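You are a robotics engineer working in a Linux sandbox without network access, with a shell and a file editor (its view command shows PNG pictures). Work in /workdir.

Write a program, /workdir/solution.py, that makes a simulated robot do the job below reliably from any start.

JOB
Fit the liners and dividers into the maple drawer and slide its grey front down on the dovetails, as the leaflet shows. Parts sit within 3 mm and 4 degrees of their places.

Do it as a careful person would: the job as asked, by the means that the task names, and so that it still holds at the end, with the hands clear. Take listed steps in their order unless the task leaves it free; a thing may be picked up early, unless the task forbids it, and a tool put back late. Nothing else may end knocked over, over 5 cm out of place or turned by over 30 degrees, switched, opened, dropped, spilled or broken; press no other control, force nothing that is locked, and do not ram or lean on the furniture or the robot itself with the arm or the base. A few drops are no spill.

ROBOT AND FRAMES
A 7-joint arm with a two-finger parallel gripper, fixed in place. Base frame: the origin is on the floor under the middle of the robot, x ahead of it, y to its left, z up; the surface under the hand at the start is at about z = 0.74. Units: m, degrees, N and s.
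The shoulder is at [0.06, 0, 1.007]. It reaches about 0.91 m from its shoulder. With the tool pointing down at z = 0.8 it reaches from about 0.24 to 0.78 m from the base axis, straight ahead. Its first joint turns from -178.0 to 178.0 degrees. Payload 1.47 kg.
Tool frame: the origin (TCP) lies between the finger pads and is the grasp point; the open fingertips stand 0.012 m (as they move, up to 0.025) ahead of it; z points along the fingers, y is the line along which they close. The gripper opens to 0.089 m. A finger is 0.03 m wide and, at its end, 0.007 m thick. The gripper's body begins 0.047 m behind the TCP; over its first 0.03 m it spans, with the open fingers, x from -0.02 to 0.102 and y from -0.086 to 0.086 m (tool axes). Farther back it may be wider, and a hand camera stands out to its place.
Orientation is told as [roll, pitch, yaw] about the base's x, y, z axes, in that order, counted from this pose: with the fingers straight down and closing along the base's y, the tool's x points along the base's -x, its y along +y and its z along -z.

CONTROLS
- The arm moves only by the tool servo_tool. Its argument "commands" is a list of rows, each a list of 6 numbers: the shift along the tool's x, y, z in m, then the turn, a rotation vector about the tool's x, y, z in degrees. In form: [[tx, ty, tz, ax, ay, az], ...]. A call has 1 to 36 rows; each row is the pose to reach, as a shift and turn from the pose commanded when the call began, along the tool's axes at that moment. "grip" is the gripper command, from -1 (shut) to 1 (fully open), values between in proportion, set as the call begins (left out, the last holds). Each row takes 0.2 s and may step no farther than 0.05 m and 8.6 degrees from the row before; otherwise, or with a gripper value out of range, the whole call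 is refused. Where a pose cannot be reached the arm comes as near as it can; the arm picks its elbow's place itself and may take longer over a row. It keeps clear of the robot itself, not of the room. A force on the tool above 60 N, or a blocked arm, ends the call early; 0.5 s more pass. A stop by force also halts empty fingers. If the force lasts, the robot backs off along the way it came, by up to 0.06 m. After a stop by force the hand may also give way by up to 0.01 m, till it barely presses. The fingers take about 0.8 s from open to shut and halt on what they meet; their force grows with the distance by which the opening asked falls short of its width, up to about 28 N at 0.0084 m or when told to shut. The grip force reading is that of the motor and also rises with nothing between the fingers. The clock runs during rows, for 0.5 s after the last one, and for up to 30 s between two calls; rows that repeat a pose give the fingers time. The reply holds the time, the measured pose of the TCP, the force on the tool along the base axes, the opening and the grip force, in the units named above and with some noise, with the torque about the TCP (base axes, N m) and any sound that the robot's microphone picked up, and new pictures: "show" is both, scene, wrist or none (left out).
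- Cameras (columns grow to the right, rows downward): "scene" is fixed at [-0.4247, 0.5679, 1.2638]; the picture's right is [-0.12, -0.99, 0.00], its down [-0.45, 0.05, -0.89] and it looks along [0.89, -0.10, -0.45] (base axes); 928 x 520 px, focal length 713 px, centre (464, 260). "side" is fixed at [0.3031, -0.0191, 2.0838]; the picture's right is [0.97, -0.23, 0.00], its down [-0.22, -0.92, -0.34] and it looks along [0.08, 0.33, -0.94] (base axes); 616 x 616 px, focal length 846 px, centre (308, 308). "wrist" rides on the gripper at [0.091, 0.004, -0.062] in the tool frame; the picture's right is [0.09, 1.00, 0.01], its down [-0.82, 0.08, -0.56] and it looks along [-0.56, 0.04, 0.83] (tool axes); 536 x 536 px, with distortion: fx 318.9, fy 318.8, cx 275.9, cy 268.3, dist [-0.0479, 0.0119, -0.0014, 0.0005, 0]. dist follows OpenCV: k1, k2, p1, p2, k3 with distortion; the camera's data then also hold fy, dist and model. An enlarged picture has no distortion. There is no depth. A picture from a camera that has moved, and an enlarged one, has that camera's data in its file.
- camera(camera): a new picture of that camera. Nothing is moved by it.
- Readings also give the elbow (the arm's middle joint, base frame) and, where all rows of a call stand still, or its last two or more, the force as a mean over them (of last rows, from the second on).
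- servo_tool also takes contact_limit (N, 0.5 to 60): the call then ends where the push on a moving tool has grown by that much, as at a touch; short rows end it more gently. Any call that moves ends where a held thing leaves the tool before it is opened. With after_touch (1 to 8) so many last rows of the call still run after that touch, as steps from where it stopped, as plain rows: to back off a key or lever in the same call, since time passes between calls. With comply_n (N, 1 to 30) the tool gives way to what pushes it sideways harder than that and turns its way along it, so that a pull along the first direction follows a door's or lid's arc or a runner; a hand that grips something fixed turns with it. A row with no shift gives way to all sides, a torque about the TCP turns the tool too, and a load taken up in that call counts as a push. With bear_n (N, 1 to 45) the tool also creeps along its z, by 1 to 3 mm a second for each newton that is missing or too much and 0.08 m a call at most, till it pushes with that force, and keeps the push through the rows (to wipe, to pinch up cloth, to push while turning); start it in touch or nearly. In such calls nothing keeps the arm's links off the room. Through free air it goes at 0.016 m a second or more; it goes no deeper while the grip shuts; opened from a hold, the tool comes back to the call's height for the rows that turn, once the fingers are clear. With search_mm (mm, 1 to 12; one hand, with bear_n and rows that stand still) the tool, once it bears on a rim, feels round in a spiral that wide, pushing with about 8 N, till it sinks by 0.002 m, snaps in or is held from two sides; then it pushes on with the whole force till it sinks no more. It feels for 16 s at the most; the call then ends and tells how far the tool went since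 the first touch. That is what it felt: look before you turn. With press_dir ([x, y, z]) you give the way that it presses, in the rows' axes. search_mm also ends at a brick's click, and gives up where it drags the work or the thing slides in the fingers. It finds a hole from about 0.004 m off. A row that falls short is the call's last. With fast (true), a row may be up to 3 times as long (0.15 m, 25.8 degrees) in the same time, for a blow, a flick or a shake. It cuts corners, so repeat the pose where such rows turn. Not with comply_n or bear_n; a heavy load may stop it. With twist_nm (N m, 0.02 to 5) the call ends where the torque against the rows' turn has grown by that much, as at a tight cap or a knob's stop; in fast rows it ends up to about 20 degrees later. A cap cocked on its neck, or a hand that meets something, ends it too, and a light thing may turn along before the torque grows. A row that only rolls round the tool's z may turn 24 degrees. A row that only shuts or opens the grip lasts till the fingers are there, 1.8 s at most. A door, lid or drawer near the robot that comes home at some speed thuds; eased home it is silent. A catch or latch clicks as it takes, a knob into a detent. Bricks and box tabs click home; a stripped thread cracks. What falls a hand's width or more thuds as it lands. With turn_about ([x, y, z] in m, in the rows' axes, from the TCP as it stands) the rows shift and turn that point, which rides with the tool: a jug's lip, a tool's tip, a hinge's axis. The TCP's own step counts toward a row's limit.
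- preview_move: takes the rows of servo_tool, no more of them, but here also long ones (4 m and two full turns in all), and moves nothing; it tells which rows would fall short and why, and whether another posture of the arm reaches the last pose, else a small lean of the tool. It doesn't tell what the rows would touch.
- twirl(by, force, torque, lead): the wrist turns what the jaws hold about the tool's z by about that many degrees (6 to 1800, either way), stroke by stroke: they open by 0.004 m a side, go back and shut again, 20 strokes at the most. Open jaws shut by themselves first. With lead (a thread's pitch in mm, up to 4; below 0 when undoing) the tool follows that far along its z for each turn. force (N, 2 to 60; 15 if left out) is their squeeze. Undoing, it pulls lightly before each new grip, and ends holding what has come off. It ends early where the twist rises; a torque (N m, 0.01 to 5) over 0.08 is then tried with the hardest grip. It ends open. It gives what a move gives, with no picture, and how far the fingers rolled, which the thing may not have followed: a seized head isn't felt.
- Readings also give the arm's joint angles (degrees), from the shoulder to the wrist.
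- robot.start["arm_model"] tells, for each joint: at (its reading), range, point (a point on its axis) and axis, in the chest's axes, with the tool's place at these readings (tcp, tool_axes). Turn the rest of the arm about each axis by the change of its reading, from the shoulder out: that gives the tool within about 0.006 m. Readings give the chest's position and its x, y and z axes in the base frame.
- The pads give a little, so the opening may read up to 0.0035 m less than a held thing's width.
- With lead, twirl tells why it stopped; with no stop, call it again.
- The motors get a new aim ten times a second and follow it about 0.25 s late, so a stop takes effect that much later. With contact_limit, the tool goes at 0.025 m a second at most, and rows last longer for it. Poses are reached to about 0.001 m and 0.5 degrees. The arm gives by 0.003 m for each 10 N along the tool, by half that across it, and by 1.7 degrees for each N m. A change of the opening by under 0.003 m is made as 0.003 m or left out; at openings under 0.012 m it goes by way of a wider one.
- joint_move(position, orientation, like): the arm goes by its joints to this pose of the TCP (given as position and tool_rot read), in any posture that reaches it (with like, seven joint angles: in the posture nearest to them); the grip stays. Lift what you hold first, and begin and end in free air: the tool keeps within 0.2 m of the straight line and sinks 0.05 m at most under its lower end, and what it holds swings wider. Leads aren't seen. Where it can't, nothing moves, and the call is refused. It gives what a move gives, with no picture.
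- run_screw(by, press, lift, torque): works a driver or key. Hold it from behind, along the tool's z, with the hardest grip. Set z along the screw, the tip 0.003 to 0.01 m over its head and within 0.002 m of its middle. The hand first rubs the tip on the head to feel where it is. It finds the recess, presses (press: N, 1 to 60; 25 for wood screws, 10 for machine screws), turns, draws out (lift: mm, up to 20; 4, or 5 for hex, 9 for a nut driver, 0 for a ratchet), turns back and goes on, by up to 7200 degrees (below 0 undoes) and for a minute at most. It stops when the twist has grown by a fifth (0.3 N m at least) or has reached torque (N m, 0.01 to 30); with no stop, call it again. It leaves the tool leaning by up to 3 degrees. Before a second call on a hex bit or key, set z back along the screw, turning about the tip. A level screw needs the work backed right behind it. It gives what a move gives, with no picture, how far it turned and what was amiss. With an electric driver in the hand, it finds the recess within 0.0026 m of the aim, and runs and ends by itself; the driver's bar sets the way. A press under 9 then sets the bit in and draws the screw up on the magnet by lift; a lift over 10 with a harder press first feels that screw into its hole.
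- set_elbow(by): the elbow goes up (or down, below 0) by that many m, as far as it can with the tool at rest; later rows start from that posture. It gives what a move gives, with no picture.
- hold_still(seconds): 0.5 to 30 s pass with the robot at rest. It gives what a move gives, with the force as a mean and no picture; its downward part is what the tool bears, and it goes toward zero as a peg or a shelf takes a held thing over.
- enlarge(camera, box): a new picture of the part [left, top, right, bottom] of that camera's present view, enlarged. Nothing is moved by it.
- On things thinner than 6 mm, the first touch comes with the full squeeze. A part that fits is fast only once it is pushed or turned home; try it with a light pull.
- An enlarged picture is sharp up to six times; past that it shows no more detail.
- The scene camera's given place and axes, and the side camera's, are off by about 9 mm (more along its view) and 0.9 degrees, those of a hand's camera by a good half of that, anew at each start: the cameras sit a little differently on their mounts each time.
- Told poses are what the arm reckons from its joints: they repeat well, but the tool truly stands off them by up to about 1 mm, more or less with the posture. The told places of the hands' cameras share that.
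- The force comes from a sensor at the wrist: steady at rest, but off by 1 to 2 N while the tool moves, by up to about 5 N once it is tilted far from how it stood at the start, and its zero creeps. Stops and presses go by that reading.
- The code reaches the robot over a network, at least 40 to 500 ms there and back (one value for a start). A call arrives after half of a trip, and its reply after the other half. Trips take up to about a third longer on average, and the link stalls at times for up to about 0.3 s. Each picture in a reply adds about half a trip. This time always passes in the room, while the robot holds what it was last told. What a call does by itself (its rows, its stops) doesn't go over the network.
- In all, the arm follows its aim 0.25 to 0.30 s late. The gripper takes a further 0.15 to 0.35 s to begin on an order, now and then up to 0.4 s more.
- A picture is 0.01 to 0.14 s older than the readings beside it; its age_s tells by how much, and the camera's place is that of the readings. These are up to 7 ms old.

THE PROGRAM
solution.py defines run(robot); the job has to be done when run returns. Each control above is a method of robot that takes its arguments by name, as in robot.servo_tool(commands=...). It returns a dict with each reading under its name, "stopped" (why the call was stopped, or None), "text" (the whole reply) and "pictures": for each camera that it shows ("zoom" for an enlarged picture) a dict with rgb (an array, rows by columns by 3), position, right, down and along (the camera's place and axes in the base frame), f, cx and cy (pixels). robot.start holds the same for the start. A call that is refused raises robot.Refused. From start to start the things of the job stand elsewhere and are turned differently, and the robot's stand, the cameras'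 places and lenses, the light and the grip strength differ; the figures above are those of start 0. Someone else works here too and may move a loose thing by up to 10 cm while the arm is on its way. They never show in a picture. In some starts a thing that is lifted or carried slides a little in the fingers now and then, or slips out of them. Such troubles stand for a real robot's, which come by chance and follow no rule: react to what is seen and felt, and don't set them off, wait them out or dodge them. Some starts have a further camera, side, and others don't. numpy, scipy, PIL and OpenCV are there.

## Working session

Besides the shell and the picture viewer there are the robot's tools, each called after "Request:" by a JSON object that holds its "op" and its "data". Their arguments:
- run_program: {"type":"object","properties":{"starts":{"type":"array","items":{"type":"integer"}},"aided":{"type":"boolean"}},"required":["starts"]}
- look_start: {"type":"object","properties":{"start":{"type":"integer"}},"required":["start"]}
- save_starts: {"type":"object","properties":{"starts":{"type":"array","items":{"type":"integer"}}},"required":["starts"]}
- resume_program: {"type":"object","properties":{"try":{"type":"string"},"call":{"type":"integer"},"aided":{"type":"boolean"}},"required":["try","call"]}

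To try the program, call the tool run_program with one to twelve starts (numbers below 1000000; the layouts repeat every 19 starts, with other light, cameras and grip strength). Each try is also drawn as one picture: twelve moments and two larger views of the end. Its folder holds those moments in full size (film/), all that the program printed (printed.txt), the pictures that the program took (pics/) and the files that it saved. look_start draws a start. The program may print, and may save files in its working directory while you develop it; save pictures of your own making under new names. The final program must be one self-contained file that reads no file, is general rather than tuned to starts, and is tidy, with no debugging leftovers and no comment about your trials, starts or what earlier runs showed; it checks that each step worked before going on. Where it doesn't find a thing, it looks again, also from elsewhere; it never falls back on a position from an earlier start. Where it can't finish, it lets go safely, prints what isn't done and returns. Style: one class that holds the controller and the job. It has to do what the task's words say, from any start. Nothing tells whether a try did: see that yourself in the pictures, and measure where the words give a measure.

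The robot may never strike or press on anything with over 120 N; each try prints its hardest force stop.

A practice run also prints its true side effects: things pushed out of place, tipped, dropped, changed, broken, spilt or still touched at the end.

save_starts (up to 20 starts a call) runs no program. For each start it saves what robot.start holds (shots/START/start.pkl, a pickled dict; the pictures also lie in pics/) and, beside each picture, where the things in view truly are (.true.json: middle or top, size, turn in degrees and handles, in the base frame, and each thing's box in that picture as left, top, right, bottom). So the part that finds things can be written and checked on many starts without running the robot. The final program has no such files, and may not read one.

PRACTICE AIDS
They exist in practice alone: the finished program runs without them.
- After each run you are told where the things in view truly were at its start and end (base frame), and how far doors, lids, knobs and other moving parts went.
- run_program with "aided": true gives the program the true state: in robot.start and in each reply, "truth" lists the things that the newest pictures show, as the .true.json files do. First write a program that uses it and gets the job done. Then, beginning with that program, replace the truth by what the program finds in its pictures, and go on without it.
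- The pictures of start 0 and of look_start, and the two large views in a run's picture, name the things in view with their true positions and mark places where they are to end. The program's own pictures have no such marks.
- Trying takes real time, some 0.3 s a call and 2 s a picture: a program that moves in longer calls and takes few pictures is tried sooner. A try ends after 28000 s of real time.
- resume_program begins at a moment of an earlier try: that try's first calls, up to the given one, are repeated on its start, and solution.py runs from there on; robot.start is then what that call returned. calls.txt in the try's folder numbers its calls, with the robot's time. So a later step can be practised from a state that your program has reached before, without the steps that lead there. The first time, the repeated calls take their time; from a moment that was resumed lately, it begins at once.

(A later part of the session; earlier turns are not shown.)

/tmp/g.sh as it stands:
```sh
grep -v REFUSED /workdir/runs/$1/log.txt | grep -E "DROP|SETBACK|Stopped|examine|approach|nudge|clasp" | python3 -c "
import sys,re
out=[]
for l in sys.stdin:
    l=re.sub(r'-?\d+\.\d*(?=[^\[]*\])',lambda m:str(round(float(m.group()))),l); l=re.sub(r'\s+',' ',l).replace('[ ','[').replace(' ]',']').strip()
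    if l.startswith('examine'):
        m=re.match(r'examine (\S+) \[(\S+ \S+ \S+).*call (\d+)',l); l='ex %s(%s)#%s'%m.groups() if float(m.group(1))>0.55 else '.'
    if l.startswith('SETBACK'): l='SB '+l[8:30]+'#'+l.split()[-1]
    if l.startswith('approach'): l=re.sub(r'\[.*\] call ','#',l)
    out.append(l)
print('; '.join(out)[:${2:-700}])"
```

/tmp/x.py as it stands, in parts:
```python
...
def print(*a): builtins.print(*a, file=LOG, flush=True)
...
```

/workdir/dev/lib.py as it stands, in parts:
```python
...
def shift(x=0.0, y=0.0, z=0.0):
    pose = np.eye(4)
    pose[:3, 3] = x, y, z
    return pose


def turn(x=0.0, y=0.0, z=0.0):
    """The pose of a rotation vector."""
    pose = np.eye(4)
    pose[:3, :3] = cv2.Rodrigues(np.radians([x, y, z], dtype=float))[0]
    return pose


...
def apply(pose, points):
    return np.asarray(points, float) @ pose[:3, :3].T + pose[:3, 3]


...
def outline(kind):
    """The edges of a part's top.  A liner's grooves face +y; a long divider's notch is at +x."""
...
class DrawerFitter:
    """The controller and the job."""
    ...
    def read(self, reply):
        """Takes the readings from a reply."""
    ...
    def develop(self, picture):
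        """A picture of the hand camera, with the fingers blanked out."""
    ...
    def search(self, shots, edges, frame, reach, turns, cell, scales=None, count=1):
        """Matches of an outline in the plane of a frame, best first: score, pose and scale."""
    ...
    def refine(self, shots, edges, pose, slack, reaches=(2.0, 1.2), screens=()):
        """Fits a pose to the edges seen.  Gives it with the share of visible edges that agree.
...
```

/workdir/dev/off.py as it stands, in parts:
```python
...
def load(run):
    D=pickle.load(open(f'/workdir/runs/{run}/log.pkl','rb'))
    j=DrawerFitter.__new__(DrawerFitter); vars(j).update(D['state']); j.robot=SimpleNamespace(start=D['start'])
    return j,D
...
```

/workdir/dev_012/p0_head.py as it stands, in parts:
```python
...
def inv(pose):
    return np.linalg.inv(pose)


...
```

Request:
{"op": "run_program", "data": {"starts": [87,82,81,84,40,41,48,49,53,57,58,65], "aided": true}}

```text
start 87: the program ran to its end; ended at 1160 s after 461 calls; force stops 0; side effects: none; picture: runs/030_start87/film.png
truly, at the start (base frame, m): open drawer shell middle [0.348, 0.308, 0.76], turned -46.0 degrees; grey drawer front middle [0.179, 0.591, 0.784], turned -143.0 degrees; side liner middle [0.281, 0.458, 0.759], turned 37.0 degrees; end liner middle [0.259, 0.487, 0.759], turned -143.0 degrees; side liner middle [0.531, 0.132, 0.759], turned -143.0 degrees; end liner middle [0.508, 0.162, 0.759], turned -143.0 degrees; long divider middle [0.236, 0.517, 0.759], turned 37.0 degrees; long divider middle [0.575, 0.074, 0.759], turned 37.0 degrees; long divider middle [0.553, 0.103, 0.759], turned 37.0 degrees; cross divider middle [0.214, 0.546, 0.759], turned -143.0 degrees; short divider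 middle [0.515, -0.03, 0.759], turned 37.0 degrees; short divider middle [0.573, 0.013, 0.759], turned 37.0 degrees; short divider middle [0.635, 0.061, 0.759], turned 37.0 degrees; short divider middle [0.698, 0.109, 0.759], turned 37.0 degrees; drawer leaflet middle [0.583, 0.457, 0.863], turned -52.0 degrees
truly, at the end (base frame, m): open drawer shell middle [0.349, 0.309, 0.76], turned -46.0 degrees; grey drawer front middle [0.253, 0.216, 0.779], turned -46.0 degrees; side liner middle [0.427, 0.233, 0.763], turned 44.0 degrees; end liner middle [0.423, 0.38, 0.763], turned 134.0 degrees; side liner middle [0.277, 0.39, 0.763], turned -136.0 degrees; end liner middle [0.281, 0.243, 0.763], turned -46.0 degrees; long divider middle [0.39, 0.272, 0.763], turned 44.0 degrees; long divider middle [0.352, 0.312, 0.763], turned 44.0 degrees; long divider middle [0.315, 0.351, 0.763], turned 44.0 degrees; cross divider middle [0.387, 0.345, 0.763], turned -46.0 degrees; short divider middle [0.374, 0.219, 0.763], turned -46.0 degrees; short divider middle [0.371, 0.292, 0.763], turned -47.0 degrees; short divider middle [0.299, 0.298, 0.763], turned 134.0 degrees; short divider middle [0.296, 0.37, 0.763], turned 134.0 degrees; drawer leaflet middle [0.583, 0.457, 0.863], turned -52.0 degrees
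END 461 1160.3 13

start 82: the program ran to its end; ended at 1112 s after 507 calls; force stops 0; side effects: none; picture: runs/030_start82/film.png
truly, at the start (base frame, m): open drawer shell middle [0.412, -0.026, 0.771], turned 174.0 degrees; grey drawer front middle [0.504, 0.334, 0.796], turned 169.0 degrees; side liner middle [0.469, 0.161, 0.77], turned -11.0 degrees; end liner middle [0.492, 0.275, 0.77], turned -11.0 degrees; side liner middle [0.484, 0.237, 0.77], turned 169.0 degrees; end liner middle [0.374, -0.311, 0.77], turned -11.0 degrees; long divider middle [0.397, -0.197, 0.77], turned -11.0 degrees; long divider middle [0.389, -0.235, 0.77], turned -11.0 degrees; long divider middle [0.382, -0.273, 0.77], turned -11.0 degrees; cross divider middle [0.477, 0.199, 0.77], turned 169.0 degrees; short divider middle [0.244, -0.334, 0.77], turned -11.0 degrees; short divider middle [0.324, -0.35, 0.77], turned -11.0 degrees; short divider middle [0.405, -0.367, 0.77], turned -11.0 degrees; short divider middle [0.497, -0.385, 0.77], turned -13.0 degrees; black lead plug middle [0.325, -0.417, 0.745], turned -79.0 degrees; black lead plug middle [0.337, -0.507, 0.745], turned -101.0 degrees
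truly, at the end (base frame, m): open drawer shell middle [0.412, -0.026, 0.771], turned 174.0 degrees; grey drawer front middle [0.426, 0.112, 0.79], turned 174.0 degrees; side liner middle [0.525, -0.043, 0.773], turned 84.0 degrees; end liner middle [0.401, -0.133, 0.773], turned -6.0 degrees; side liner middle [0.298, -0.018, 0.773], turned -96.0 degrees; end liner middle [0.422, 0.073, 0.773], turned 174.0 degrees; long divider middle [0.355, -0.024, 0.773], turned -96.0 degrees; long divider middle [0.469, -0.037, 0.773], turned -96.0 degrees; long divider middle [0.411, -0.03, 0.773], turned -96.0 degrees; cross divider middle [0.407, -0.081, 0.773], turned 174.0 degrees; short divider middle [0.332, 0.028, 0.773], turned -6.0 degrees; short divider middle [0.383, -0.027, 0.773], turned -6.0 degrees; short divider middle [0.444, 0.016, 0.773], turned -6.0 degrees; short divider middle [0.497, -0.04, 0.773], turned -6.0 degrees; drawer leaflet middle [0.679, -0.031, 0.872], turned -102.0 degrees
END 507 1111.7 13

start 81: the program ran to its end; ended at 1257 s after 599 calls; force stops 0; side effects: none; picture: runs/030_start81/film.png
truly, at the start (base frame, m): open drawer shell middle [0.416, 0.03, 0.773], turned -84.0 degrees; grey drawer front middle [0.413, 0.393, 0.797], turned -172.0 degrees; side liner middle [0.436, 0.225, 0.772], turned 8.0 degrees; end liner middle [0.426, 0.299, 0.772], turned 8.0 degrees; side liner middle [0.431, 0.262, 0.772], turned 8.0 degrees; end liner middle [0.421, 0.336, 0.772], turned 8.0 degrees; long divider middle [0.485, -0.143, 0.772], turned 8.0 degrees; long divider middle [0.49, -0.18, 0.772], turned 8.0 degrees; long divider middle [0.495, -0.217, 0.772], turned 8.0 degrees; cross divider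 middle [0.5, -0.254, 0.772], turned 8.0 degrees; short divider middle [0.389, -0.316, 0.772], turned 8.0 degrees; short divider middle [0.468, -0.305, 0.772], turned 8.0 degrees; short divider middle [0.546, -0.295, 0.772], turned 8.0 degrees; short divider middle [0.618, -0.285, 0.772], turned 7.0 degrees; drawer leaflet middle [0.704, 0.107, 0.875], turned -79.0 degrees
truly, at the end (base frame, m): open drawer shell middle [0.417, 0.03, 0.773], turned -84.0 degrees; grey drawer front middle [0.285, 0.016, 0.792], turned -84.0 degrees; side liner middle [0.433, -0.079, 0.775], turned 6.0 degrees; end liner middle [0.323, 0.019, 0.775], turned -84.0 degrees; side liner middle [0.41, 0.139, 0.775], turned -174.0 degrees; end liner middle [0.52, 0.041, 0.775], turned 96.0 degrees; long divider middle [0.428, -0.024, 0.775], turned 6.0 degrees; long divider middle [0.416, 0.085, 0.775], turned 6.0 degrees; long divider middle [0.422, 0.03, 0.775], turned 6.0 degrees; cross divider middle [0.47, 0.036, 0.775], turned -84.0 degrees; short divider middle [0.383, -0.057, 0.775], turned 96.0 degrees; short divider middle [0.425, 0.003, 0.775], turned -84.0 degrees; short divider middle [0.371, 0.052, 0.775], turned 96.0 degrees; short divider middle [0.414, 0.113, 0.775], turned 96.0 degrees; drawer leaflet middle [0.704, 0.107, 0.875], turned -79.0 degrees
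END 599 1257.1 13

start 84: the program ran to its end; ended at 1782 s after 748 calls; force stops 0; side effects: none; picture: runs/030_start84/film.png
truly, at the start (base frame, m): open drawer shell middle [0.339, 0.402, 0.778], turned 50.0 degrees; grey drawer front middle [0.181, 0.737, 0.798], turned 38.0 degrees; side liner middle [0.235, 0.539, 0.778], turned 38.0 degrees; end liner middle [0.188, 0.599, 0.778], turned 38.0 degrees; side liner middle [0.165, 0.629, 0.778], turned 38.0 degrees; end liner middle [0.212, 0.569, 0.778], turned 38.0 degrees; long divider middle [0.461, 0.248, 0.778], turned 38.0 degrees; long divider middle [0.485, 0.218, 0.778], turned 38.0 degrees; long divider middle [0.508, 0.188, 0.778], turned 38.0 degrees; cross divider middle [0.531, 0.158, 0.778], turned 38.0 degrees; short divider middle [0.465, 0.047, 0.778], turned 38.0 degrees; short divider middle [0.529, 0.096, 0.778], turned 38.0 degrees; short divider middle [0.599, 0.151, 0.778], turned 38.0 degrees; short divider middle [0.656, 0.195, 0.778], turned 38.0 degrees; drawer leaflet middle [0.541, 0.592, 0.881], turned -54.0 degrees
truly, at the end (base frame, m): open drawer shell middle [0.34, 0.403, 0.778], turned 50.0 degrees; grey drawer front middle [0.444, 0.316, 0.798], turned 50.0 degrees; side liner middle [0.265, 0.32, 0.781], turned -40.0 degrees; end liner middle [0.415, 0.341, 0.781], turned 50.0 degrees; side liner middle [0.409, 0.491, 0.781], turned 140.0 degrees; end liner middle [0.26, 0.471, 0.781], turned -130.0 degrees; long divider middle [0.301, 0.364, 0.781], turned 140.0 degrees; long divider middle [0.337, 0.406, 0.781], turned 140.0 degrees; long divider middle [0.373, 0.449, 0.781], turned 140.0 degrees; cross divider middle [0.3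, 0.438, 0.781], turned 50.0 degrees; short divider middle [0.428, 0.438, 0.781], turned 50.0 degrees; short divider middle [0.355, 0.428, 0.781], turned 50.0 degrees; short divider middle [0.357, 0.353, 0.781], turned 50.0 degrees; short divider middle [0.283, 0.342, 0.781], turned 50.0 degrees; drawer leaflet middle [0.541, 0.592, 0.881], turned -54.0 degrees
END 748 1781.7 13

start 40: the program ran to its end; ended at 994 s after 438 calls; force stops 0; side effects: none; picture: runs/030_start40/film.png
truly, at the start (base frame, m): open drawer shell middle [0.36, 0.17, 0.763], turned 17.0 degrees; grey drawer front middle [0.326, 0.522, 0.788], turned -168.0 degrees; side liner middle [0.361, 0.355, 0.762], turned 12.0 degrees; end liner middle [0.345, 0.428, 0.762], turned 12.0 degrees; side liner middle [0.337, 0.465, 0.762], turned 12.0 degrees; end liner middle [0.353, 0.391, 0.762], turned 12.0 degrees; long divider middle [0.436, -0.008, 0.762], turned 12.0 degrees; long divider middle [0.444, -0.044, 0.762], turned 12.0 degrees; long divider middle [0.452, -0.081, 0.762], turned 12.0 degrees; cross divider middle [0.459, -0.118, 0.762], turned 12.0 degrees; short divider middle [0.352, -0.189, 0.762], turned 12.0 degrees; short divider middle [0.43, -0.172, 0.762], turned 12.0 degrees; short divider middle [0.509, -0.156, 0.762], turned 12.0 degrees; short divider middle [0.587, -0.14, 0.762], turned 12.0 degrees; drawer leaflet middle [0.677, 0.193, 0.865], turned -77.0 degrees
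truly, at the end (base frame, m): open drawer shell middle [0.361, 0.169, 0.763], turned 17.0 degrees; grey drawer front middle [0.401, 0.04, 0.782], turned 17.0 degrees; side liner middle [0.253, 0.14, 0.766], turned -73.0 degrees; end liner middle [0.33, 0.27, 0.766], turned -163.0 degrees; side liner middle [0.466, 0.206, 0.766], turned 107.0 degrees; end liner middle [0.39, 0.077, 0.766], turned 17.0 degrees; long divider middle [0.413, 0.19, 0.766], turned 107.0 degrees; long divider middle [0.36, 0.173, 0.766], turned 107.0 degrees; long divider middle [0.307, 0.157, 0.766], turned 107.0 degrees; cross divider middle [0.345, 0.22, 0.766], turned 17.0 degrees; short divider middle [0.454, 0.151, 0.766], turned -163.0 degrees; short divider middle [0.387, 0.181, 0.766], turned -163.0 degrees; short divider middle [0.349, 0.118, 0.766], turned 17.0 degrees; short divider middle [0.281, 0.148, 0.766], turned -163.0 degrees; drawer leaflet middle [0.677, 0.193, 0.865], turned -77.0 degrees
END 438 993.4 13

start 41: the program ran to its end; ended at 1838 s after 925 calls; force stops 0; side effects: none; picture: runs/030_start41/film.png
truly, at the start (base frame, m): open drawer shell middle [0.411, 0.283, 0.767], turned 99.0 degrees; grey drawer front middle [0.361, 0.619, 0.792], turned -165.0 degrees; side liner middle [0.376, 0.562, 0.766], turned 15.0 degrees; end liner middle [0.53, -0.015, 0.766], turned -165.0 degrees; side liner middle [0.386, 0.525, 0.766], turned -165.0 degrees; end liner middle [0.5, 0.096, 0.766], turned -165.0 degrees; long divider middle [0.406, 0.451, 0.766], turned -165.0 degrees; long divider middle [0.396, 0.488, 0.766], turned -165.0 degrees; long divider middle [0.51, 0.059, 0.766], turned 15.0 degrees; cross divider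 middle [0.52, 0.022, 0.766], turned -165.0 degrees; short divider middle [0.425, -0.093, 0.766], turned 15.0 degrees; short divider middle [0.503, -0.072, 0.766], turned 15.0 degrees; short divider middle [0.582, -0.051, 0.766], turned 15.0 degrees; short divider middle [0.656, -0.031, 0.766], turned 17.0 degrees; black lead middle [0.478, -0.207, 0.738]; black lead plug middle [0.568, -0.241, 0.742], turned -100.0 degrees
truly, at the end (base frame, m): 
END 925 1838.1 9

start 48: the program ran to its end; ended at 1715 s after 882 calls; force stops 0; side effects: none; picture: runs/030_start48/film.png
truly, at the start (base frame, m): open drawer shell middle [0.447, 0.253, 0.778], turned 98.0 degrees; grey drawer front middle [0.436, 0.597, 0.803], turned -167.0 degrees; side liner middle [0.476, 0.426, 0.777], turned 13.0 degrees; end liner middle [0.468, 0.464, 0.777], turned 13.0 degrees; side liner middle [0.56, 0.07, 0.777], turned -167.0 degrees; end liner middle [0.587, -0.043, 0.777], turned -167.0 degrees; long divider middle [0.459, 0.502, 0.777], turned -167.0 degrees; long divider middle [0.45, 0.539, 0.777], turned -167.0 degrees; long divider middle [0.578, -0.005, 0.777], turned 13.0 degrees; cross divider middle [0.569, 0.033, 0.777], turned 13.0 degrees; short divider middle [0.479, -0.118, 0.777], turned 13.0 degrees; short divider middle [0.555, -0.099, 0.777], turned 12.0 degrees; short divider middle [0.639, -0.08, 0.777], turned 13.0 degrees; short divider middle [0.719, -0.061, 0.777], turned 13.0 degrees; black lead middle [0.538, -0.205, 0.749]; black lead plug middle [0.652, -0.179, 0.753], turned -95.0 degrees
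truly, at the end (base frame, m): open drawer shell middle [0.444, 0.25, 0.778], turned 98.0 degrees; grey drawer front middle [0.581, 0.27, 0.798], turned 98.0 degrees; side liner middle [0.456, 0.138, 0.781], turned 8.0 degrees; end liner middle [0.542, 0.265, 0.781], turned 98.0 degrees; side liner middle [0.424, 0.363, 0.781], turned -172.0 degrees; end liner middle [0.337, 0.236, 0.781], turned -82.0 degrees; long divider middle [0.448, 0.194, 0.781], turned -172.0 degrees; long divider middle [0.432, 0.307, 0.781], turned -172.0 degrees; long divider middle [0.44, 0.251, 0.781], turned -172.0 degrees; cross divider middle [0.39, 0.243, 0.781], turned 98.0 degrees; short divider middle [0.478, 0.342, 0.781], turned 98.0 degrees; short divider middle [0.436, 0.279, 0.781], turned 98.0 degrees; short divider middle [0.494, 0.23, 0.781], turned 98.0 degrees; short divider middle [0.452, 0.166, 0.781], turned 98.0 degrees; drawer leaflet middle [0.767, 0.308, 0.879], turned -76.0 degrees
END 882 1715.0 13

start 49: the program ran to its end; ended at 1216 s after 544 calls; force stops 0; side effects: none; picture: runs/030_start49/film.png
truly, at the start (base frame, m): open drawer shell middle [0.348, 0.308, 0.76], turned -46.0 degrees; grey drawer front middle [0.179, 0.591, 0.784], turned -143.0 degrees; side liner middle [0.281, 0.458, 0.759], turned 37.0 degrees; end liner middle [0.259, 0.487, 0.759], turned -143.0 degrees; side liner middle [0.531, 0.132, 0.759], turned -143.0 degrees; end liner middle [0.508, 0.162, 0.759], turned -143.0 degrees; long divider middle [0.236, 0.517, 0.759], turned 37.0 degrees; long divider middle [0.575, 0.074, 0.759], turned 37.0 degrees; long divider middle [0.553, 0.103, 0.759], turned 37.0 degrees; cross divider middle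 [0.214, 0.546, 0.759], turned -143.0 degrees; short divider middle [0.515, -0.03, 0.759], turned 37.0 degrees; short divider middle [0.573, 0.013, 0.759], turned 37.0 degrees; short divider middle [0.635, 0.061, 0.759], turned 37.0 degrees; short divider middle [0.698, 0.109, 0.759], turned 37.0 degrees; drawer leaflet middle [0.583, 0.457, 0.863], turned -52.0 degrees
truly, at the end (base frame, m): open drawer shell middle [0.348, 0.309, 0.76], turned -46.0 degrees; grey drawer front middle [0.252, 0.216, 0.779], turned -46.0 degrees; side liner middle [0.426, 0.233, 0.763], turned 44.0 degrees; end liner middle [0.423, 0.379, 0.763], turned 134.0 degrees; side liner middle [0.276, 0.39, 0.763], turned -136.0 degrees; end liner middle [0.279, 0.243, 0.763], turned -46.0 degrees; long divider middle [0.389, 0.272, 0.763], turned 44.0 degrees; long divider middle [0.352, 0.312, 0.763], turned 44.0 degrees; long divider middle [0.313, 0.351, 0.763], turned 43.0 degrees; cross divider middle [0.386, 0.345, 0.763], turned -46.0 degrees; short divider middle [0.373, 0.219, 0.763], turned -47.0 degrees; short divider middle [0.371, 0.292, 0.763], turned -46.0 degrees; short divider middle [0.298, 0.298, 0.763], turned 134.0 degrees; short divider middle [0.295, 0.37, 0.763], turned 133.0 degrees; drawer leaflet middle [0.583, 0.457, 0.863], turned -52.0 degrees
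END 544 1215.2 13

start 53: the program ran to its end; ended at 1136 s after 513 calls; force stops 0; side effects: none; picture: runs/030_start53/film.png
truly, at the start (base frame, m): open drawer shell middle [0.439, 0.08, 0.777], turned -170.0 degrees; grey drawer front middle [0.382, 0.455, 0.803], turned -171.0 degrees; side liner middle [0.411, 0.279, 0.776], turned 9.0 degrees; end liner middle [0.398, 0.356, 0.776], turned 9.0 degrees; side liner middle [0.392, 0.395, 0.776], turned 9.0 degrees; end liner middle [0.404, 0.317, 0.776], turned 9.0 degrees; long divider middle [0.489, -0.196, 0.776], turned 9.0 degrees; long divider middle [0.476, -0.118, 0.776], turned 9.0 degrees; long divider middle [0.483, -0.157, 0.776], turned 9.0 degrees; cross divider middle [0.47, -0.079, 0.776], turned 9.0 degrees; short divider middle [0.374, -0.265, 0.776], turned 9.0 degrees; short divider middle [0.449, -0.253, 0.776], turned 9.0 degrees; short divider middle [0.539, -0.237, 0.776], turned 9.0 degrees; short divider middle [0.621, -0.224, 0.776], turned 9.0 degrees; drawer leaflet middle [0.687, 0.177, 0.879], turned -77.0 degrees
truly, at the end (base frame, m): open drawer shell middle [0.438, 0.079, 0.777], turned -170.0 degrees; grey drawer front middle [0.413, 0.218, 0.798], turned -170.0 degrees; side liner middle [0.553, 0.095, 0.78], turned 100.0 degrees; end liner middle [0.42, 0.178, 0.78], turned -170.0 degrees; side liner middle [0.325, 0.054, 0.78], turned -80.0 degrees; end liner middle [0.458, -0.029, 0.78], turned 10.0 degrees; long divider middle [0.439, 0.075, 0.78], turned -80.0 degrees; long divider middle [0.382, 0.064, 0.78], turned -80.0 degrees; long divider middle [0.496, 0.085, 0.78], turned -80.0 degrees; cross divider middle [0.448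, 0.024, 0.78], turned 10.0 degrees; short divider middle [0.344, 0.11, 0.78], turned -170.0 degrees; short divider middle [0.41, 0.07, 0.78], turned 11.0 degrees; short divider middle [0.459, 0.13, 0.78], turned 10.0 degrees; short divider middle [0.525, 0.09, 0.78], turned 10.0 degrees; drawer leaflet middle [0.687, 0.177, 0.879], turned -77.0 degrees
END 513 1135.6 13

start 57: the program ran to its end; ended at 1274 s after 540 calls; force stops 0; side effects: none; picture: runs/030_start57/film.png
truly, at the start (base frame, m): open drawer shell middle [0.403, 0.442, 0.772], turned -40.0 degrees; grey drawer front middle [0.189, 0.721, 0.798], turned -139.0 degrees; side liner middle [0.595, 0.251, 0.771], turned -139.0 degrees; end liner middle [0.255, 0.645, 0.771], turned 41.0 degrees; side liner middle [0.307, 0.585, 0.771], turned -139.0 degrees; end liner middle [0.577, 0.29, 0.771], turned -139.0 degrees; long divider middle [0.543, 0.311, 0.771], turned 41.0 degrees; long divider middle [0.229, 0.675, 0.771], turned -139.0 degrees; long divider middle [0.621, 0.221, 0.771], turned -139.0 degrees; cross divider middle [0.281, 0.615, 0.771], turned -139.0 degrees; short divider middle [0.558, 0.102, 0.771], turned 41.0 degrees; short divider middle [0.616, 0.152, 0.771], turned 38.0 degrees; short divider middle [0.685, 0.211, 0.771], turned 41.0 degrees; short divider middle [0.749, 0.266, 0.771], turned 41.0 degrees
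truly, at the end (base frame, m): open drawer shell middle [0.402, 0.441, 0.772], turned -40.0 degrees; grey drawer front middle [0.31, 0.333, 0.792], turned -40.0 degrees; side liner middle [0.316, 0.521, 0.775], turned -130.0 degrees; end liner middle [0.473, 0.526, 0.775], turned 140.0 degrees; side liner middle [0.494, 0.369, 0.775], turned 50.0 degrees; end liner middle [0.336, 0.364, 0.775], turned -40.0 degrees; long divider middle [0.36, 0.483, 0.775], turned 50.0 degrees; long divider middle [0.449, 0.408, 0.775], turned 50.0 degrees; long divider middle [0.405, 0.445, 0.775], turned 50.0 degrees; cross divider middle [0.438, 0.484, 0.775], turned -40.0 degrees; short divider middle [0.428, 0.427, 0.775], turned -41.0 degrees; short divider middle [0.349, 0.425, 0.775], turned 139.0 degrees; short divider middle [0.338, 0.502, 0.775], turned 140.0 degrees; short divider middle [0.438, 0.349, 0.775], turned -41.0 degrees; drawer leaflet middle [0.631, 0.621, 0.873], turned -45.0 degrees
END 540 1273.6 13

start 58: the program ran to its end; ended at 1082 s after 468 calls; force stops 0; side effects: none; picture: runs/030_start58/film.png
truly, at the start (base frame, m): open drawer shell middle [0.387, 0.347, 0.764], turned -61.0 degrees; grey drawer front middle [0.184, 0.631, 0.789], turned -143.0 degrees; side liner middle [0.286, 0.497, 0.763], turned 37.0 degrees; end liner middle [0.241, 0.556, 0.763], turned 37.0 degrees; side liner middle [0.263, 0.527, 0.763], turned 37.0 degrees; end liner middle [0.219, 0.586, 0.763], turned 37.0 degrees; long divider middle [0.578, 0.112, 0.763], turned 37.0 degrees; long divider middle [0.533, 0.171, 0.763], turned 37.0 degrees; long divider middle [0.556, 0.141, 0.763], turned 37.0 degrees; cross divider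 middle [0.511, 0.2, 0.763], turned 37.0 degrees; short divider middle [0.512, 0.004, 0.763], turned 37.0 degrees; short divider middle [0.575, 0.051, 0.763], turned 37.0 degrees; short divider middle [0.638, 0.099, 0.763], turned 37.0 degrees; short divider middle [0.7, 0.146, 0.763], turned 37.0 degrees; drawer leaflet middle [0.6, 0.517, 0.867], turned -59.0 degrees; black lead plug middle [0.666, -0.038, 0.74], turned -75.0 degrees
truly, at the end (base frame, m): open drawer shell middle [0.388, 0.346, 0.764], turned -61.0 degrees; grey drawer front middle [0.271, 0.282, 0.783], turned -61.0 degrees; side liner middle [0.339, 0.444, 0.767], turned -151.0 degrees; end liner middle [0.305, 0.3, 0.767], turned -61.0 degrees; side liner middle [0.444, 0.252, 0.767], turned 29.0 degrees; end liner middle [0.478, 0.396, 0.767], turned 119.0 degrees; long divider middle [0.418, 0.3, 0.767], turned 29.0 degrees; long divider middle [0.366, 0.396, 0.767], turned 29.0 degrees; long divider middle [0.392, 0.348, 0.767], turned 29.0 degrees; cross divider middle [0.434, 0.371, 0.767], turned 119.0 degrees; short divider middle [0.389, 0.253, 0.767], turned 118.0 degrees; short divider middle [0.406, 0.324, 0.767], turned 119.0 degrees; short divider middle [0.337, 0.348, 0.767], turned 119.0 degrees; short divider middle [0.353, 0.42, 0.767], turned 119.0 degrees; drawer leaflet middle [0.6, 0.517, 0.867], turned -59.0 degrees
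END 468 1081.2 13

start 65: the program ran to its end; ended at 1085 s after 484 calls; force stops 0; side effects: none; picture: runs/030_start65/film.png
truly, at the start (base frame, m): open drawer shell middle [0.339, 0.402, 0.778], turned 50.0 degrees; grey drawer front middle [0.181, 0.737, 0.798], turned 38.0 degrees; side liner middle [0.235, 0.539, 0.778], turned 38.0 degrees; end liner middle [0.188, 0.599, 0.778], turned 38.0 degrees; side liner middle [0.165, 0.629, 0.778], turned 38.0 degrees; end liner middle [0.212, 0.569, 0.778], turned 38.0 degrees; long divider middle [0.461, 0.248, 0.778], turned 38.0 degrees; long divider middle [0.485, 0.218, 0.778], turned 38.0 degrees; long divider middle [0.508, 0.188, 0.778], turned 38.0 degrees; cross divider middle [0.531, 0.158, 0.778], turned 38.0 degrees; short divider middle [0.465, 0.047, 0.778], turned 38.0 degrees; short divider middle [0.529, 0.096, 0.778], turned 38.0 degrees; short divider middle [0.599, 0.151, 0.778], turned 38.0 degrees; short divider middle [0.656, 0.195, 0.778], turned 38.0 degrees
truly, at the end (base frame, m): open drawer shell middle [0.34, 0.403, 0.778], turned 50.0 degrees; grey drawer front middle [0.444, 0.316, 0.798], turned 50.0 degrees; side liner middle [0.264, 0.321, 0.781], turned -40.0 degrees; end liner middle [0.26, 0.472, 0.781], turned -130.0 degrees; side liner middle [0.409, 0.491, 0.781], turned 140.0 degrees; end liner middle [0.414, 0.341, 0.781], turned 50.0 degrees; long divider middle [0.301, 0.364, 0.781], turned 140.0 degrees; long divider middle [0.337, 0.407, 0.781], turned 140.0 degrees; long divider middle [0.373, 0.449, 0.781], turned 140.0 degrees; cross divider middle [0.299, 0.438, 0.781], turned 50.0 degrees; short divider middle [0.428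, 0.439, 0.781], turned -130.0 degrees; short divider middle [0.355, 0.428, 0.781], turned 49.0 degrees; short divider middle [0.356, 0.353, 0.781], turned 50.0 degrees; short divider middle [0.283, 0.342, 0.781], turned 50.0 degrees; drawer leaflet middle [0.541, 0.592, 0.881], turned -54.0 degrees
END 484 1085.0 13
```

```bash
cd /workdir; for s in 87 82 81 84 40 48 49 53 57 58 65; do echo "$s: $(bash /tmp/g.sh 030_start$s 600)"; done; echo; bash /tmp/g.sh 030_start41 2000
```

```text
87: 
82: 
81: SB it slipped out of the #120; SB it slipped out of the #414; ex 0.73(-60 -338 -22)#450; approach 30 36 9 short 0.0 #456
84: SB it slipped out of the #135; ex 0.63(-25 210 -21)#170; ex 0.63(-25 210 -22)#195; .; .; .; ex 0.65(-25 210 -21)#268; approach 14 6 9 short 0.0 #274; SB it slipped out of the #460; SB it slipped out of the #590; ex 0.83(63 -134 -48)#624; approach 15 36 51 short 0.0 #630
40: 
48: SB it slipped out of the #282; SB it would not go in [-7#523; SB it slipped out of the #741; SB it slipped out of the #822
49: SB it slipped out of the #456
53: SB it slipped out of the #185
57: 
58: 
65: SB it slipped out of the #51; SB it slipped out of the #324

SB it slipped out of the #332; ex 0.8(30 -162 -36)#366; approach 1 36 52 short 0.0 #372; SB it slipped out of the #378; ex 0.84(17 -324 -43)#412; approach 30 36 52 short 0.0 #418; SB it no longer stood whe#453; ex 0.7(59 -376 -24)#488; approach 17 36 9 short 0.0 #494; SB it no longer stood whe#546; .; ex 0.57(-24 -368 -8)#593; .; .; .; .; .; .; .; .; .; .; .; ex 0.62(19 347 -15)#849; ex 0.59(20 347 -13)#862; .; .; Stopped: the short divider has fallen and could not be stood up again.
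```

View /workdir/runs/030_start41/film.png

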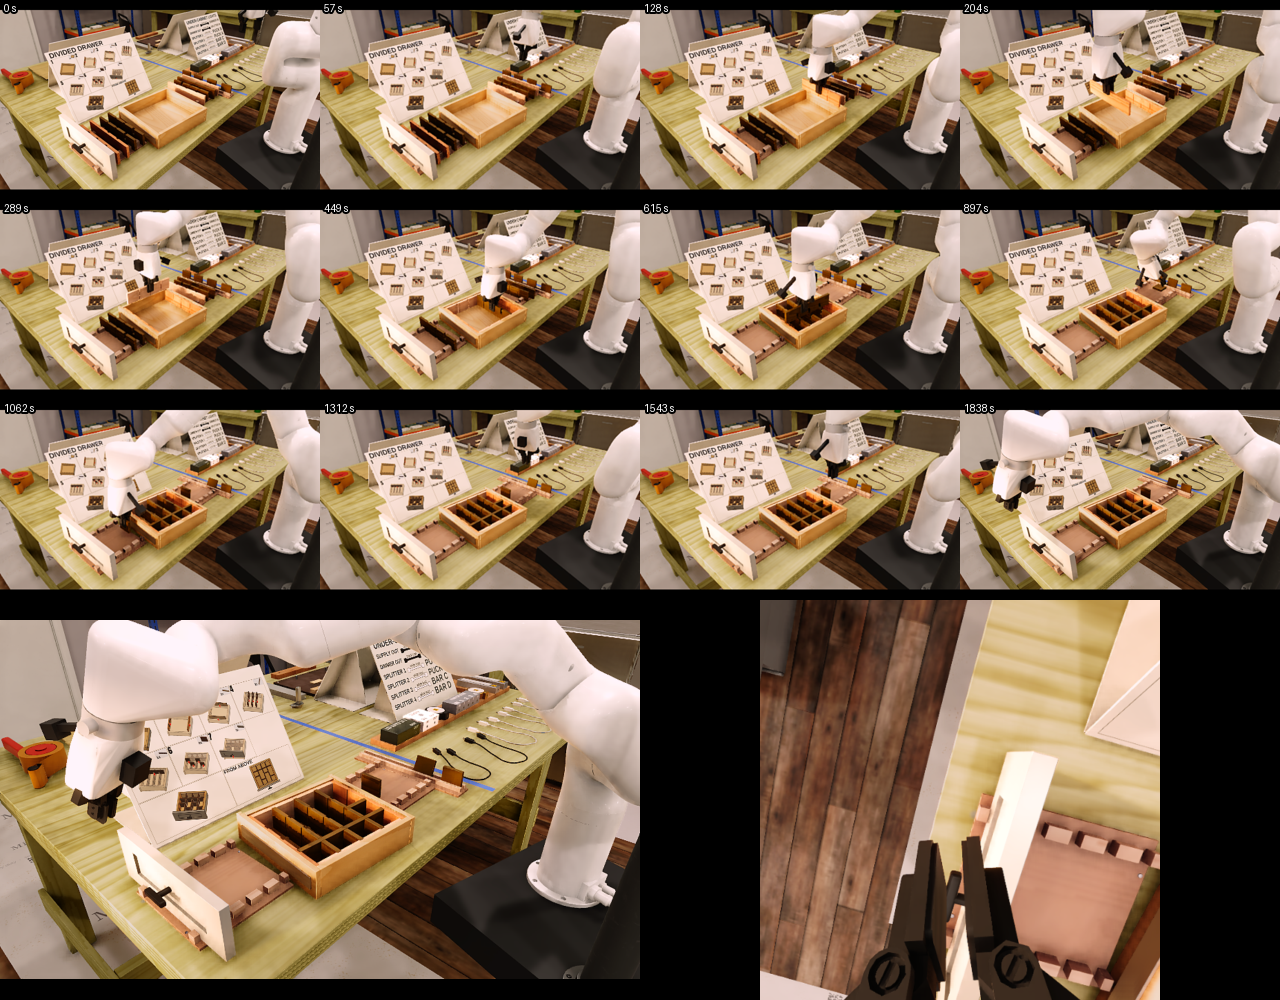

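```bash
cd /workdir; grep -v "^     z" runs/030_start41/log.txt | grep -vE "REFUSED|^    (side|end|long|cross|short)" | sed -n '/call 332/,/call 593/p' | cut -c1-125 | sed -E 's/ +/ /g'
```

```text
 SETBACK it slipped out of the fingers [ 30.03 -137.89 158.86] 732.7 call 332
Starting over with the short divider: it slipped out of the fingers.
inspect [-0.19 0.07 0.01] 0.99
 locate [-23.9 -2.8 0. 177.63] 0.46 0.52
 guess (30, -138) 0.69 [ 29.34 -162.33 -36.24 3.69 83.67 150.57]
 examine 0.8 [ 29.5 -162.38 -35.91 -59.91 2.98 -7.31] call 366
 approach 1 36 52 short 0.0 [ 17.1 19.1 0.6 131. -0.9 28.9 -79.4] call 372
 SETBACK it slipped out of the fingers [ 16.88 -312.2 167.36] 824.4 call 378
Starting over with the short divider: it slipped out of the fingers.
inspect [0.24 0.32 0.01] 0.97
 locate [-21.32 -2.87 0. -2.41] 0.47 0.57
 guess (17, -312) 0.73 [ 16.89 -323.06 -42.86 -90.52 3.82 2.28]
 examine 0.84 [ 16.69 -323.82 -43.11 -1.83 -126.43 125.33] call 412
 approach 30 36 52 short 0.0 [ 7.5 20.9 2.7 127.9 -49.6 41.7 -52.1] call 418
 set down [-0.45 -0.42 1.12]
inspect [-0.3 -0.21 0.03] 0.93
 locate [ 0.99 0.02 0. -0.16] 0.7 0.9
== short divider [0.13 0.27 0.1 ] from [ 56.79 -368.36 1.04 -0.58] t 954.7
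 end 0 -1.75 0.12 y [-1.03 0.09] 0.5
 SETBACK it no longer stood where it had been seen [ -7.99 -364.73 57.66] 960.1 call 453
Starting over with the short divider: it no longer stood where it had been seen.
inspect [ 0.06 -0.19 -0.04] 0.97
 locate [38.86 4.25 0. 1.46] 0.38 0.49
 guess (57, -368) 0.58 [ 58.38 -380.44 -7.23 4.15 24.76 -176.49]
 examine 0.7 [ 58.91 -375.74 -23.54 -0.64 -177.64 -26.06] call 488
 approach 17 36 9 short 0.0 [-11.1 30.8 -1.1 105.2 18.7 53.6 140.8] call 494
 set down [0.07 0.53 0.98]
inspect [-0.02 0.25 0.03] 0.98
 locate [-2.02 -0.43 0. -0.42] 0.62 0.9
== short divider [-0.22 -0.3 0.19] from [ 19.43 162.32 -0.08 178.94] t 1090.3
 end 0 0.51 1.0 y [-0.08 -0.54] 0.9
 shut 9.700000000000001 27.8 [-0.12 -0.31 0.09 0.03 -0.01 0.01] [ 0.28 -0. -0.37]
 align [-0.66 -0.67 0. 0. ] 0.97 9.700000000000001
 try 0.19 0.37 -0.29 up -0.3 True 9.700000000000001
inspect [ 0.13 -0.17 -0.02] 1.0
== short divider [ 0.45 0.33 -0.4 ] from [ -24.08 -367.39 1.99 -0.72] t 1147.3
 end 0 0.0 0.0 y [-1.55 0.21] 0.57
 SETBACK it no longer stood where it had been seen [-104.55 -362.87 74.16] 1153.7 call 546
Starting over with the short divider: it no longer stood where it had been seen.
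inspect [0.02 0.06 0. ] 0.99
 locate [ 31.86 4.35 0. -179.38] 0.43 0.5
 guess (-24, -367) 0.53 [ -24.99 -377.34 -5.89 -116.61 20. -115.59]
 examine 0.54 [ -24.04 -375.98 -23.87 -166.41 1.11 -1.87] call 581
 guess (-24, -367) 0.46 [ 29.97 -377.87 -2.13 17.11 2.66 -0.08]
 examine 0.57 [ -24.15 -368.38 -7.5 -117.26 -16.07 114.74] call 593
```

```bash
cd /workdir/dev; sed -n '/def views/,$p' p2_vision.py
```

```text
    def views(self, frame, spots, half):
        """Plain and enlarged pictures of a rectangle in a frame, from spots in that frame."""
        shots = []
        self.rise(LOW + self.headroom)
        for spot in np.add(spots, (0, 0, self.headroom)):
            if self.go_to_see(apply(frame, spot), apply(frame, lattice(half[0] + 15, half[1] + 5))):
                shots += [self.snap(), self.zoom(apply(frame, lattice(*half)))]
        if not shots:
            raise RuntimeError("the camera could not be taken there")
        return shots

    def colours(self, shot, points):
        """The colours at points in the base frame, not a number where they can't be seen."""
        seen = pixels(shot, apply(inv(shot.told @ self.correction), points)).astype(np.float32)
        flat = seen.reshape(-1, seen.shape[-2], 2)
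        found = cv2.remap(shot.image, flat, None, cv2.INTER_CUBIC, borderValue=(np.nan,) * 3)
        return np.maximum(found, 0).reshape(seen.shape[:-1] + (3,))

    def plan_view(self, shot, frame, half, cell):
        """A picture laid onto the xy plane of a frame: rows along y, columns along x."""
        x, y = np.meshgrid(*(cell * np.arange(-n, n + 1) for n in half))
        return self.colours(shot, apply(frame, np.dstack([x, y, 0 * x])))

    def edge_maps(self, shots, frame, half, cell):
        """How clearly (0 to 1) the shots show an edge across x and across y in a plane."""
        total, count = 0.0, 0.0
        for shot in shots:
            view = np.log(self.plan_view(shot, frame, half, cell) + 20)
            view = cv2.GaussianBlur(view, (3, 3), 0.7)
            slope = np.array([norm(cv2.Sobel(view, -1, dx, 1 - dx), axis=2) / 8
                              for dx in (1, 0)])
            slope = np.maximum(slope - 0.5 * slope[::-1], 0)
            total = total + np.nan_to_num(slope / (slope + 0.05))
            count = count + np.isfinite(slope)
        return ((total + 0.05) / (count + 0.25)).astype(np.float32)

    @staticmethod
    def outline_scores(maps, edges, reach, cell):
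        """The mean clearness of edges that lie along x or y, for each shift within reach."""
        middle = np.array(maps.shape[:0:-1]) // 2
        total, weight = 0.0, 0.0
        for a, b in edges[:, :, :2] / cell:
            along = int(abs(b[1] - a[1]) > abs(b[0] - a[0]))
            length = int(abs(b - a)[along]) // 2 * 2 + 1
            x, y = middle + np.round((a + b) / 2).astype(int)
            pad = np.array([length // 2, 0])[::1 - 2 * along]
            (left, top), (right, low) = (x, y) - reach - pad, (x, y) + reach + pad + 1
            mean = cv2.blur(maps[1 - along, top:low, left:right], (2 * pad + 1).tolist())
            mean = mean[pad[1]:mean.shape[0] - pad[1], pad[0]:mean.shape[1] - pad[0]]
            total, weight = total + np.sqrt(length) * mean, weight + np.sqrt(length)
        return total / weight

    def search(self, shots, edges, frame, reach, turns, cell, scales=None, count=1):
        """Matches of an outline in the plane of a frame, best first: score, pose and scale."""
        scales = [self.scale] if scales is None else scales
        reach = np.ceil(np.broadcast_to(reach, 2) / cell).astype(int)
        size = (np.abs(edges[..., :2]).max(axis=(0, 1)) * max(scales) / cell).astype(int) + 4
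        plain, matches = inner_lines(edges), []
        for angle in turns:
            turned = frame @ turn(z=angle)
            maps = self.edge_maps(shots, turned, reach + size, cell)
            for scale in scales:
                scores = self.outline_scores(maps, edges * scale, reach, cell)
                if cell < 2:
                    scores -= 0.7 * self.outline_scores(maps, plain * scale, reach, cell)
                for _ in range(count):
                    _, score, _, spot = cv2.minMaxLoc(scores)
                    matches.append((score, turned @ shift(*((spot - reach) * cell)), scale))
                    cv2.rectangle(scores, (spot - size).tolist(), (spot + size).tolist(), -1.0, -1)
        return ranked(matches)

    def trace(self, shot, pieces, reach):
        """Looks for pieces of edge near where they are expected.

        Gives which ones were found, a ray to each, and which ones were in full view.
        """
        camera = shot.told @ self.correction
        middle, along = pieces.mean(axis=1), pieces[:, 1] - pieces[:, 0]
        sight = middle - camera[:3, 3]
        across = np.cross(along, sight)
        pixel = np.maximum(sight @ camera[:3, 2], 10.0) / shot.focal[0]
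        across *= (pixel / norm(across, axis=1))[:, None]
        limit = np.clip(reach / pixel, 1.5, 40.0)
        steps = np.arange(-np.ceil(limit.max()) - 3, np.ceil(limit.max()) + 3.1, 0.5)
        points = middle[:, None] + np.linspace(-0.5, 0.5, 9)[:, None] * along[:, None]
        points = points[:, :, None] + steps[:, None] * across[:, None, None]
        profile = self.colours(shot, points).mean(axis=1)
        slope = norm(gaussian_filter1d(profile, 1.4, axis=1, order=1, truncate=3), axis=2)
        within = np.abs(steps) <= limit[:, None]
        whole = ~(np.isnan(slope) & within).any(axis=1)
        slope = np.nan_to_num(slope)
        peaks = within & (slope > np.roll(slope, 1, 1)) & (slope >= np.roll(slope, -1, 1))
        merit = peaks * np.sqrt(slope) * (1 - 0.6 * (steps / limit[:, None]) ** 2)
        at, row = merit.argmax(axis=1).clip(1, len(steps) - 2), np.arange(len(pieces))
        before, peak, after = (slope[row, at + k] for k in (-1, 0, 1))
        offset = steps[at] + 0.25 * (before - after) / np.minimum(before - 2 * peak + after, -1e-6)
        found = whole & (merit.max(axis=1) > 0) & (peak > 1.5)
        rays = apply(inv(camera), middle + offset[:, None] * across)
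        return found, rays / norm(rays, axis=1)[:, None], whole

    @staticmethod
    def misses(shot, camera, pieces, rays):
        """By how many pixels rays pass their pieces of edge."""
        ends = apply(inv(camera), pieces)
        normal = np.cross(ends[:, 0], ends[:, 1])
        return shot.focal[0] * (normal * rays).sum(axis=1) / norm(normal, axis=1)

    def refine(self, shots, edges, pose, slack, reaches=(2.0, 1.2), screens=()):
        """Fits a pose to the edges seen.  Gives it with the share of visible edges that agree.

        slack says how far the pose may be off along and about its own axes.  screens are
        parts, as kind and pose, that may stand in the way.
        """
        pieces = chop(edges, 14, 0.8) * self.scale
        slack = np.array(slack, float)

        def misses(x):
            placed = apply(pose @ twist(x * slack), pieces)
            return np.concatenate([0.3 * x] + [
                self.misses(shot, shot.told @ self.correction, placed[found], rays[found])
                for shot, (found, rays) in zip(shots, traces)])

        x, visible = np.zeros(6), 0
        for reach in reaches:
            placed, traces, visible = apply(pose @ twist(x * slack), pieces), [], 0
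            for shot in shots:
                found, rays, whole = self.trace(shot, placed, reach)
                whole &= ~self.screened(shot, placed, screens).any(axis=1)
                traces.append((found & whole, rays))
                visible += whole.sum()
            fit = least_squares(misses, x, loss="cauchy", f_scale=0.4 * reach)
            x = fit.x
        return pose @ twist(x * slack), (np.abs(fit.fun[6:]) < 1.2).sum() / max(visible, 6)

    def half(self, kind):
        """Half the length, thickness and height of a part."""
        return self.scale * np.array(SIZES[kind]) / 2

    def screened(self, shot, points, screens, spare=1.5):
        """Which points lie behind one of these parts in a shot."""
        hidden = np.zeros(points.shape[:-1], bool)
        for kind, pose in screens:
            eye = (inv(pose) @ shot.told @ self.correction)[:3, 3]
            low, high = self.half(kind) * [(-1, -1, -2), (1, 1, 0)]
            hidden |= ray_hits(eye, apply(inv(pose), points) - eye, low - spare, high + spare, 1.0)
        return hidden
```

```bash
cd /workdir/dev; mkdir -p ../locs; cat > t_.py <<'E'
from off import *
for f in sorted(glob.glob('/workdir/runs/0[23][06-8]_*/log.pkl')):
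    run=f.split('/')[-2]; f=open(f,'rb'); st=pickle.load(f); n=0; cur=None
    if 'wrist' not in st.get('pictures',{}): continue
    st={k:v for k,v in st.items()}; st['pictures']={'wrist':st['pictures']['wrist']}
    while True:
        try: t,c,kw,r,s=pickle.load(f)
        except Exception: break
        if '/locate' in t:
            if cur is None: cur=dict(start=st,state=s,pics=[],truth=[],n=n)
            if r and r.get('pictures'): cur['pics'].append(r)
        elif cur: pickle.dump(cur,open(f'/workdir/locs/{run}_{cur["n"]}.pkl','wb')); cur=None
        n+=1
E
python3 t_.py; cat > t_lean.py <<'E'
from off import *
def loc(f):
    D=pickle.load(open(f,'rb')); j=DrawerFitter(SimpleNamespace(start=D['start'])); vars(j).update(D['state']); S=[]
    for r in D['pics']:
        if 'position' in r: j.read(r)
        S.append(j.develop(list(r['pictures'].values())[0]))
    return j,S,D
if __name__=='__main__':
  for f in sorted(glob.glob('/workdir/locs/*.pkl')):
    j,S,D=loc(f); P=[p for p in j.parts if p.astray][:1]
    if '026_start16' in f: P.append(j.parts[6])
    for part in P:
        half, edges = j.half(part.kind)[0], outline(part.kind); h=2*j.half(part.kind)[2]
        ways = (0,) if part.kind == "front" else (0, 180)
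        turns = np.add.outer(ways, np.linspace(-1, 1, 7) * np.degrees(1.5 / half)).ravel(); o=[]
        for lean in (0,14,-14):
            base=part.pose@shift(z=-h)@turn(x=lean)@shift(z=h+abs(lean)/14)
            score,pose,_=j.search(S,edges,base,(40,3),turns,0.5)[0]
            pose,agree=j.refine(S,edges,pose,(2,2,0,0,0,2),(1.5,1.0)); o.append('%.2f+%.2f%s'%(score,agree,'*' if score+agree>1.3 else ' '))
        T=[t for r in D['pics'] for t in r.get('truth',[]) if part.kind in t['name']]
        t=min(T,key=lambda t:norm(apply(inv(part.pose),1000*np.array(t['centre']))[:2])) if T else None
        print(f.split('start')[1][:-4],part.kind[:5],*o,t and (t.get('tilt'),apply(inv(part.pose),1000*np.array(t['centre'])).round()))
E
python3 t_lean.py
```

```text
11_119 end l 0.15+0.27  0.18+0.37  0.10+0.13  (83, array([  43., -165.,   -7.]))
11_214 end l 0.77+1.00* 0.25+0.48  0.26+0.59  (180, array([  2.,  -1., -22.]))
16_59 side  0.15+0.39  0.09+0.23  0.16+0.49  (63, array([-14., -16., -23.]))
16_59 long  0.25+0.62  0.61+0.99* 0.25+0.35  (15, array([  0.,  -4., -24.]))
6_125 side  0.12+0.35  0.09+0.43  0.11+0.45  (92, array([-28., -16., -33.]))
6_187 side  0.11+0.37  0.13+0.43  0.12+0.38  (90, array([29., 32.,  2.]))
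6_59 side  0.11+0.44  0.17+0.41  0.11+0.24  (0, array([ -0.,  77., -24.]))
41_335 short 0.46+0.53  0.34+0.60  0.39+0.60  (0, array([-76.,   3., -25.]))
41_381 short 0.47+0.57  0.40+0.57  0.41+0.60  (20, array([-74.,  -2., -26.]))
41_444 short 0.70+0.90* 0.27+0.30  0.19+0.33  None
41_457 short 0.38+0.49  0.60+0.65  0.39+0.65  None
41_513 short 0.62+0.90* 0.19+0.28  0.26+0.45  None
41_550 short 0.43+0.50  0.48+0.53  0.41+0.62  None
48_286 long  0.66+0.97* 0.13+0.30  0.19+0.26  (0, array([  3.,   0., -24.]))
48_625 cross 0.65+0.97* 0.17+0.24  0.21+0.46  (0, array([  0.,   1., -24.]))
48_745 short 0.58+0.95* 0.32+0.47  0.37+0.42  (0, array([ -3.,  -0., -24.]))
48_825 short 0.67+1.00* 0.31+0.49  0.38+0.61  (0, array([  9.,  -1., -23.]))
49_460 short 0.60+0.82* 0.31+0.50  0.33+0.50  (0, array([ -2.,   0., -23.]))
53_188 end l 0.72+1.00* 0.29+0.61  0.23+0.57  (0, array([-14.,  -0., -25.]))
65_328 short 0.74+0.97* 0.38+0.38  0.38+0.38  (0, array([ 20.,   0., -22.]))
65_55 side  0.67+1.00* 0.22+0.37  0.25+0.36  (0, array([  2.,  -0., -22.]))
81_123 end l 0.75+1.00* 0.25+0.65  0.29+0.52  (0, array([ -2.,  -1., -22.]))
81_418 short 0.47+0.68  0.34+0.57  0.36+0.70  (90, array([ 44.,  -0., -22.]))
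81_475 short 0.69+0.88* 0.16+0.25  0.18+0.47  (0, array([  0.,   2., -23.]))
84_138 end l 0.27+0.62  0.11+0.30  0.71+1.00* (15, array([ -1.,   3., -23.]))
84_292 end l 0.70+1.00* 0.20+0.62  0.27+0.37  (0, array([ -0.,   1., -23.]))
84_463 cross 0.69+1.00* 0.42+0.66  0.19+0.32  (0, array([ -8.,  -0., -23.]))
84_593 short 0.39+0.47  0.39+0.57  0.36+0.53  (90, array([206., 229., -47.]))
84_647 short 0.71+0.97* 0.42+0.50  0.17+0.25  (180, array([  1.,  -0., -23.]))
```

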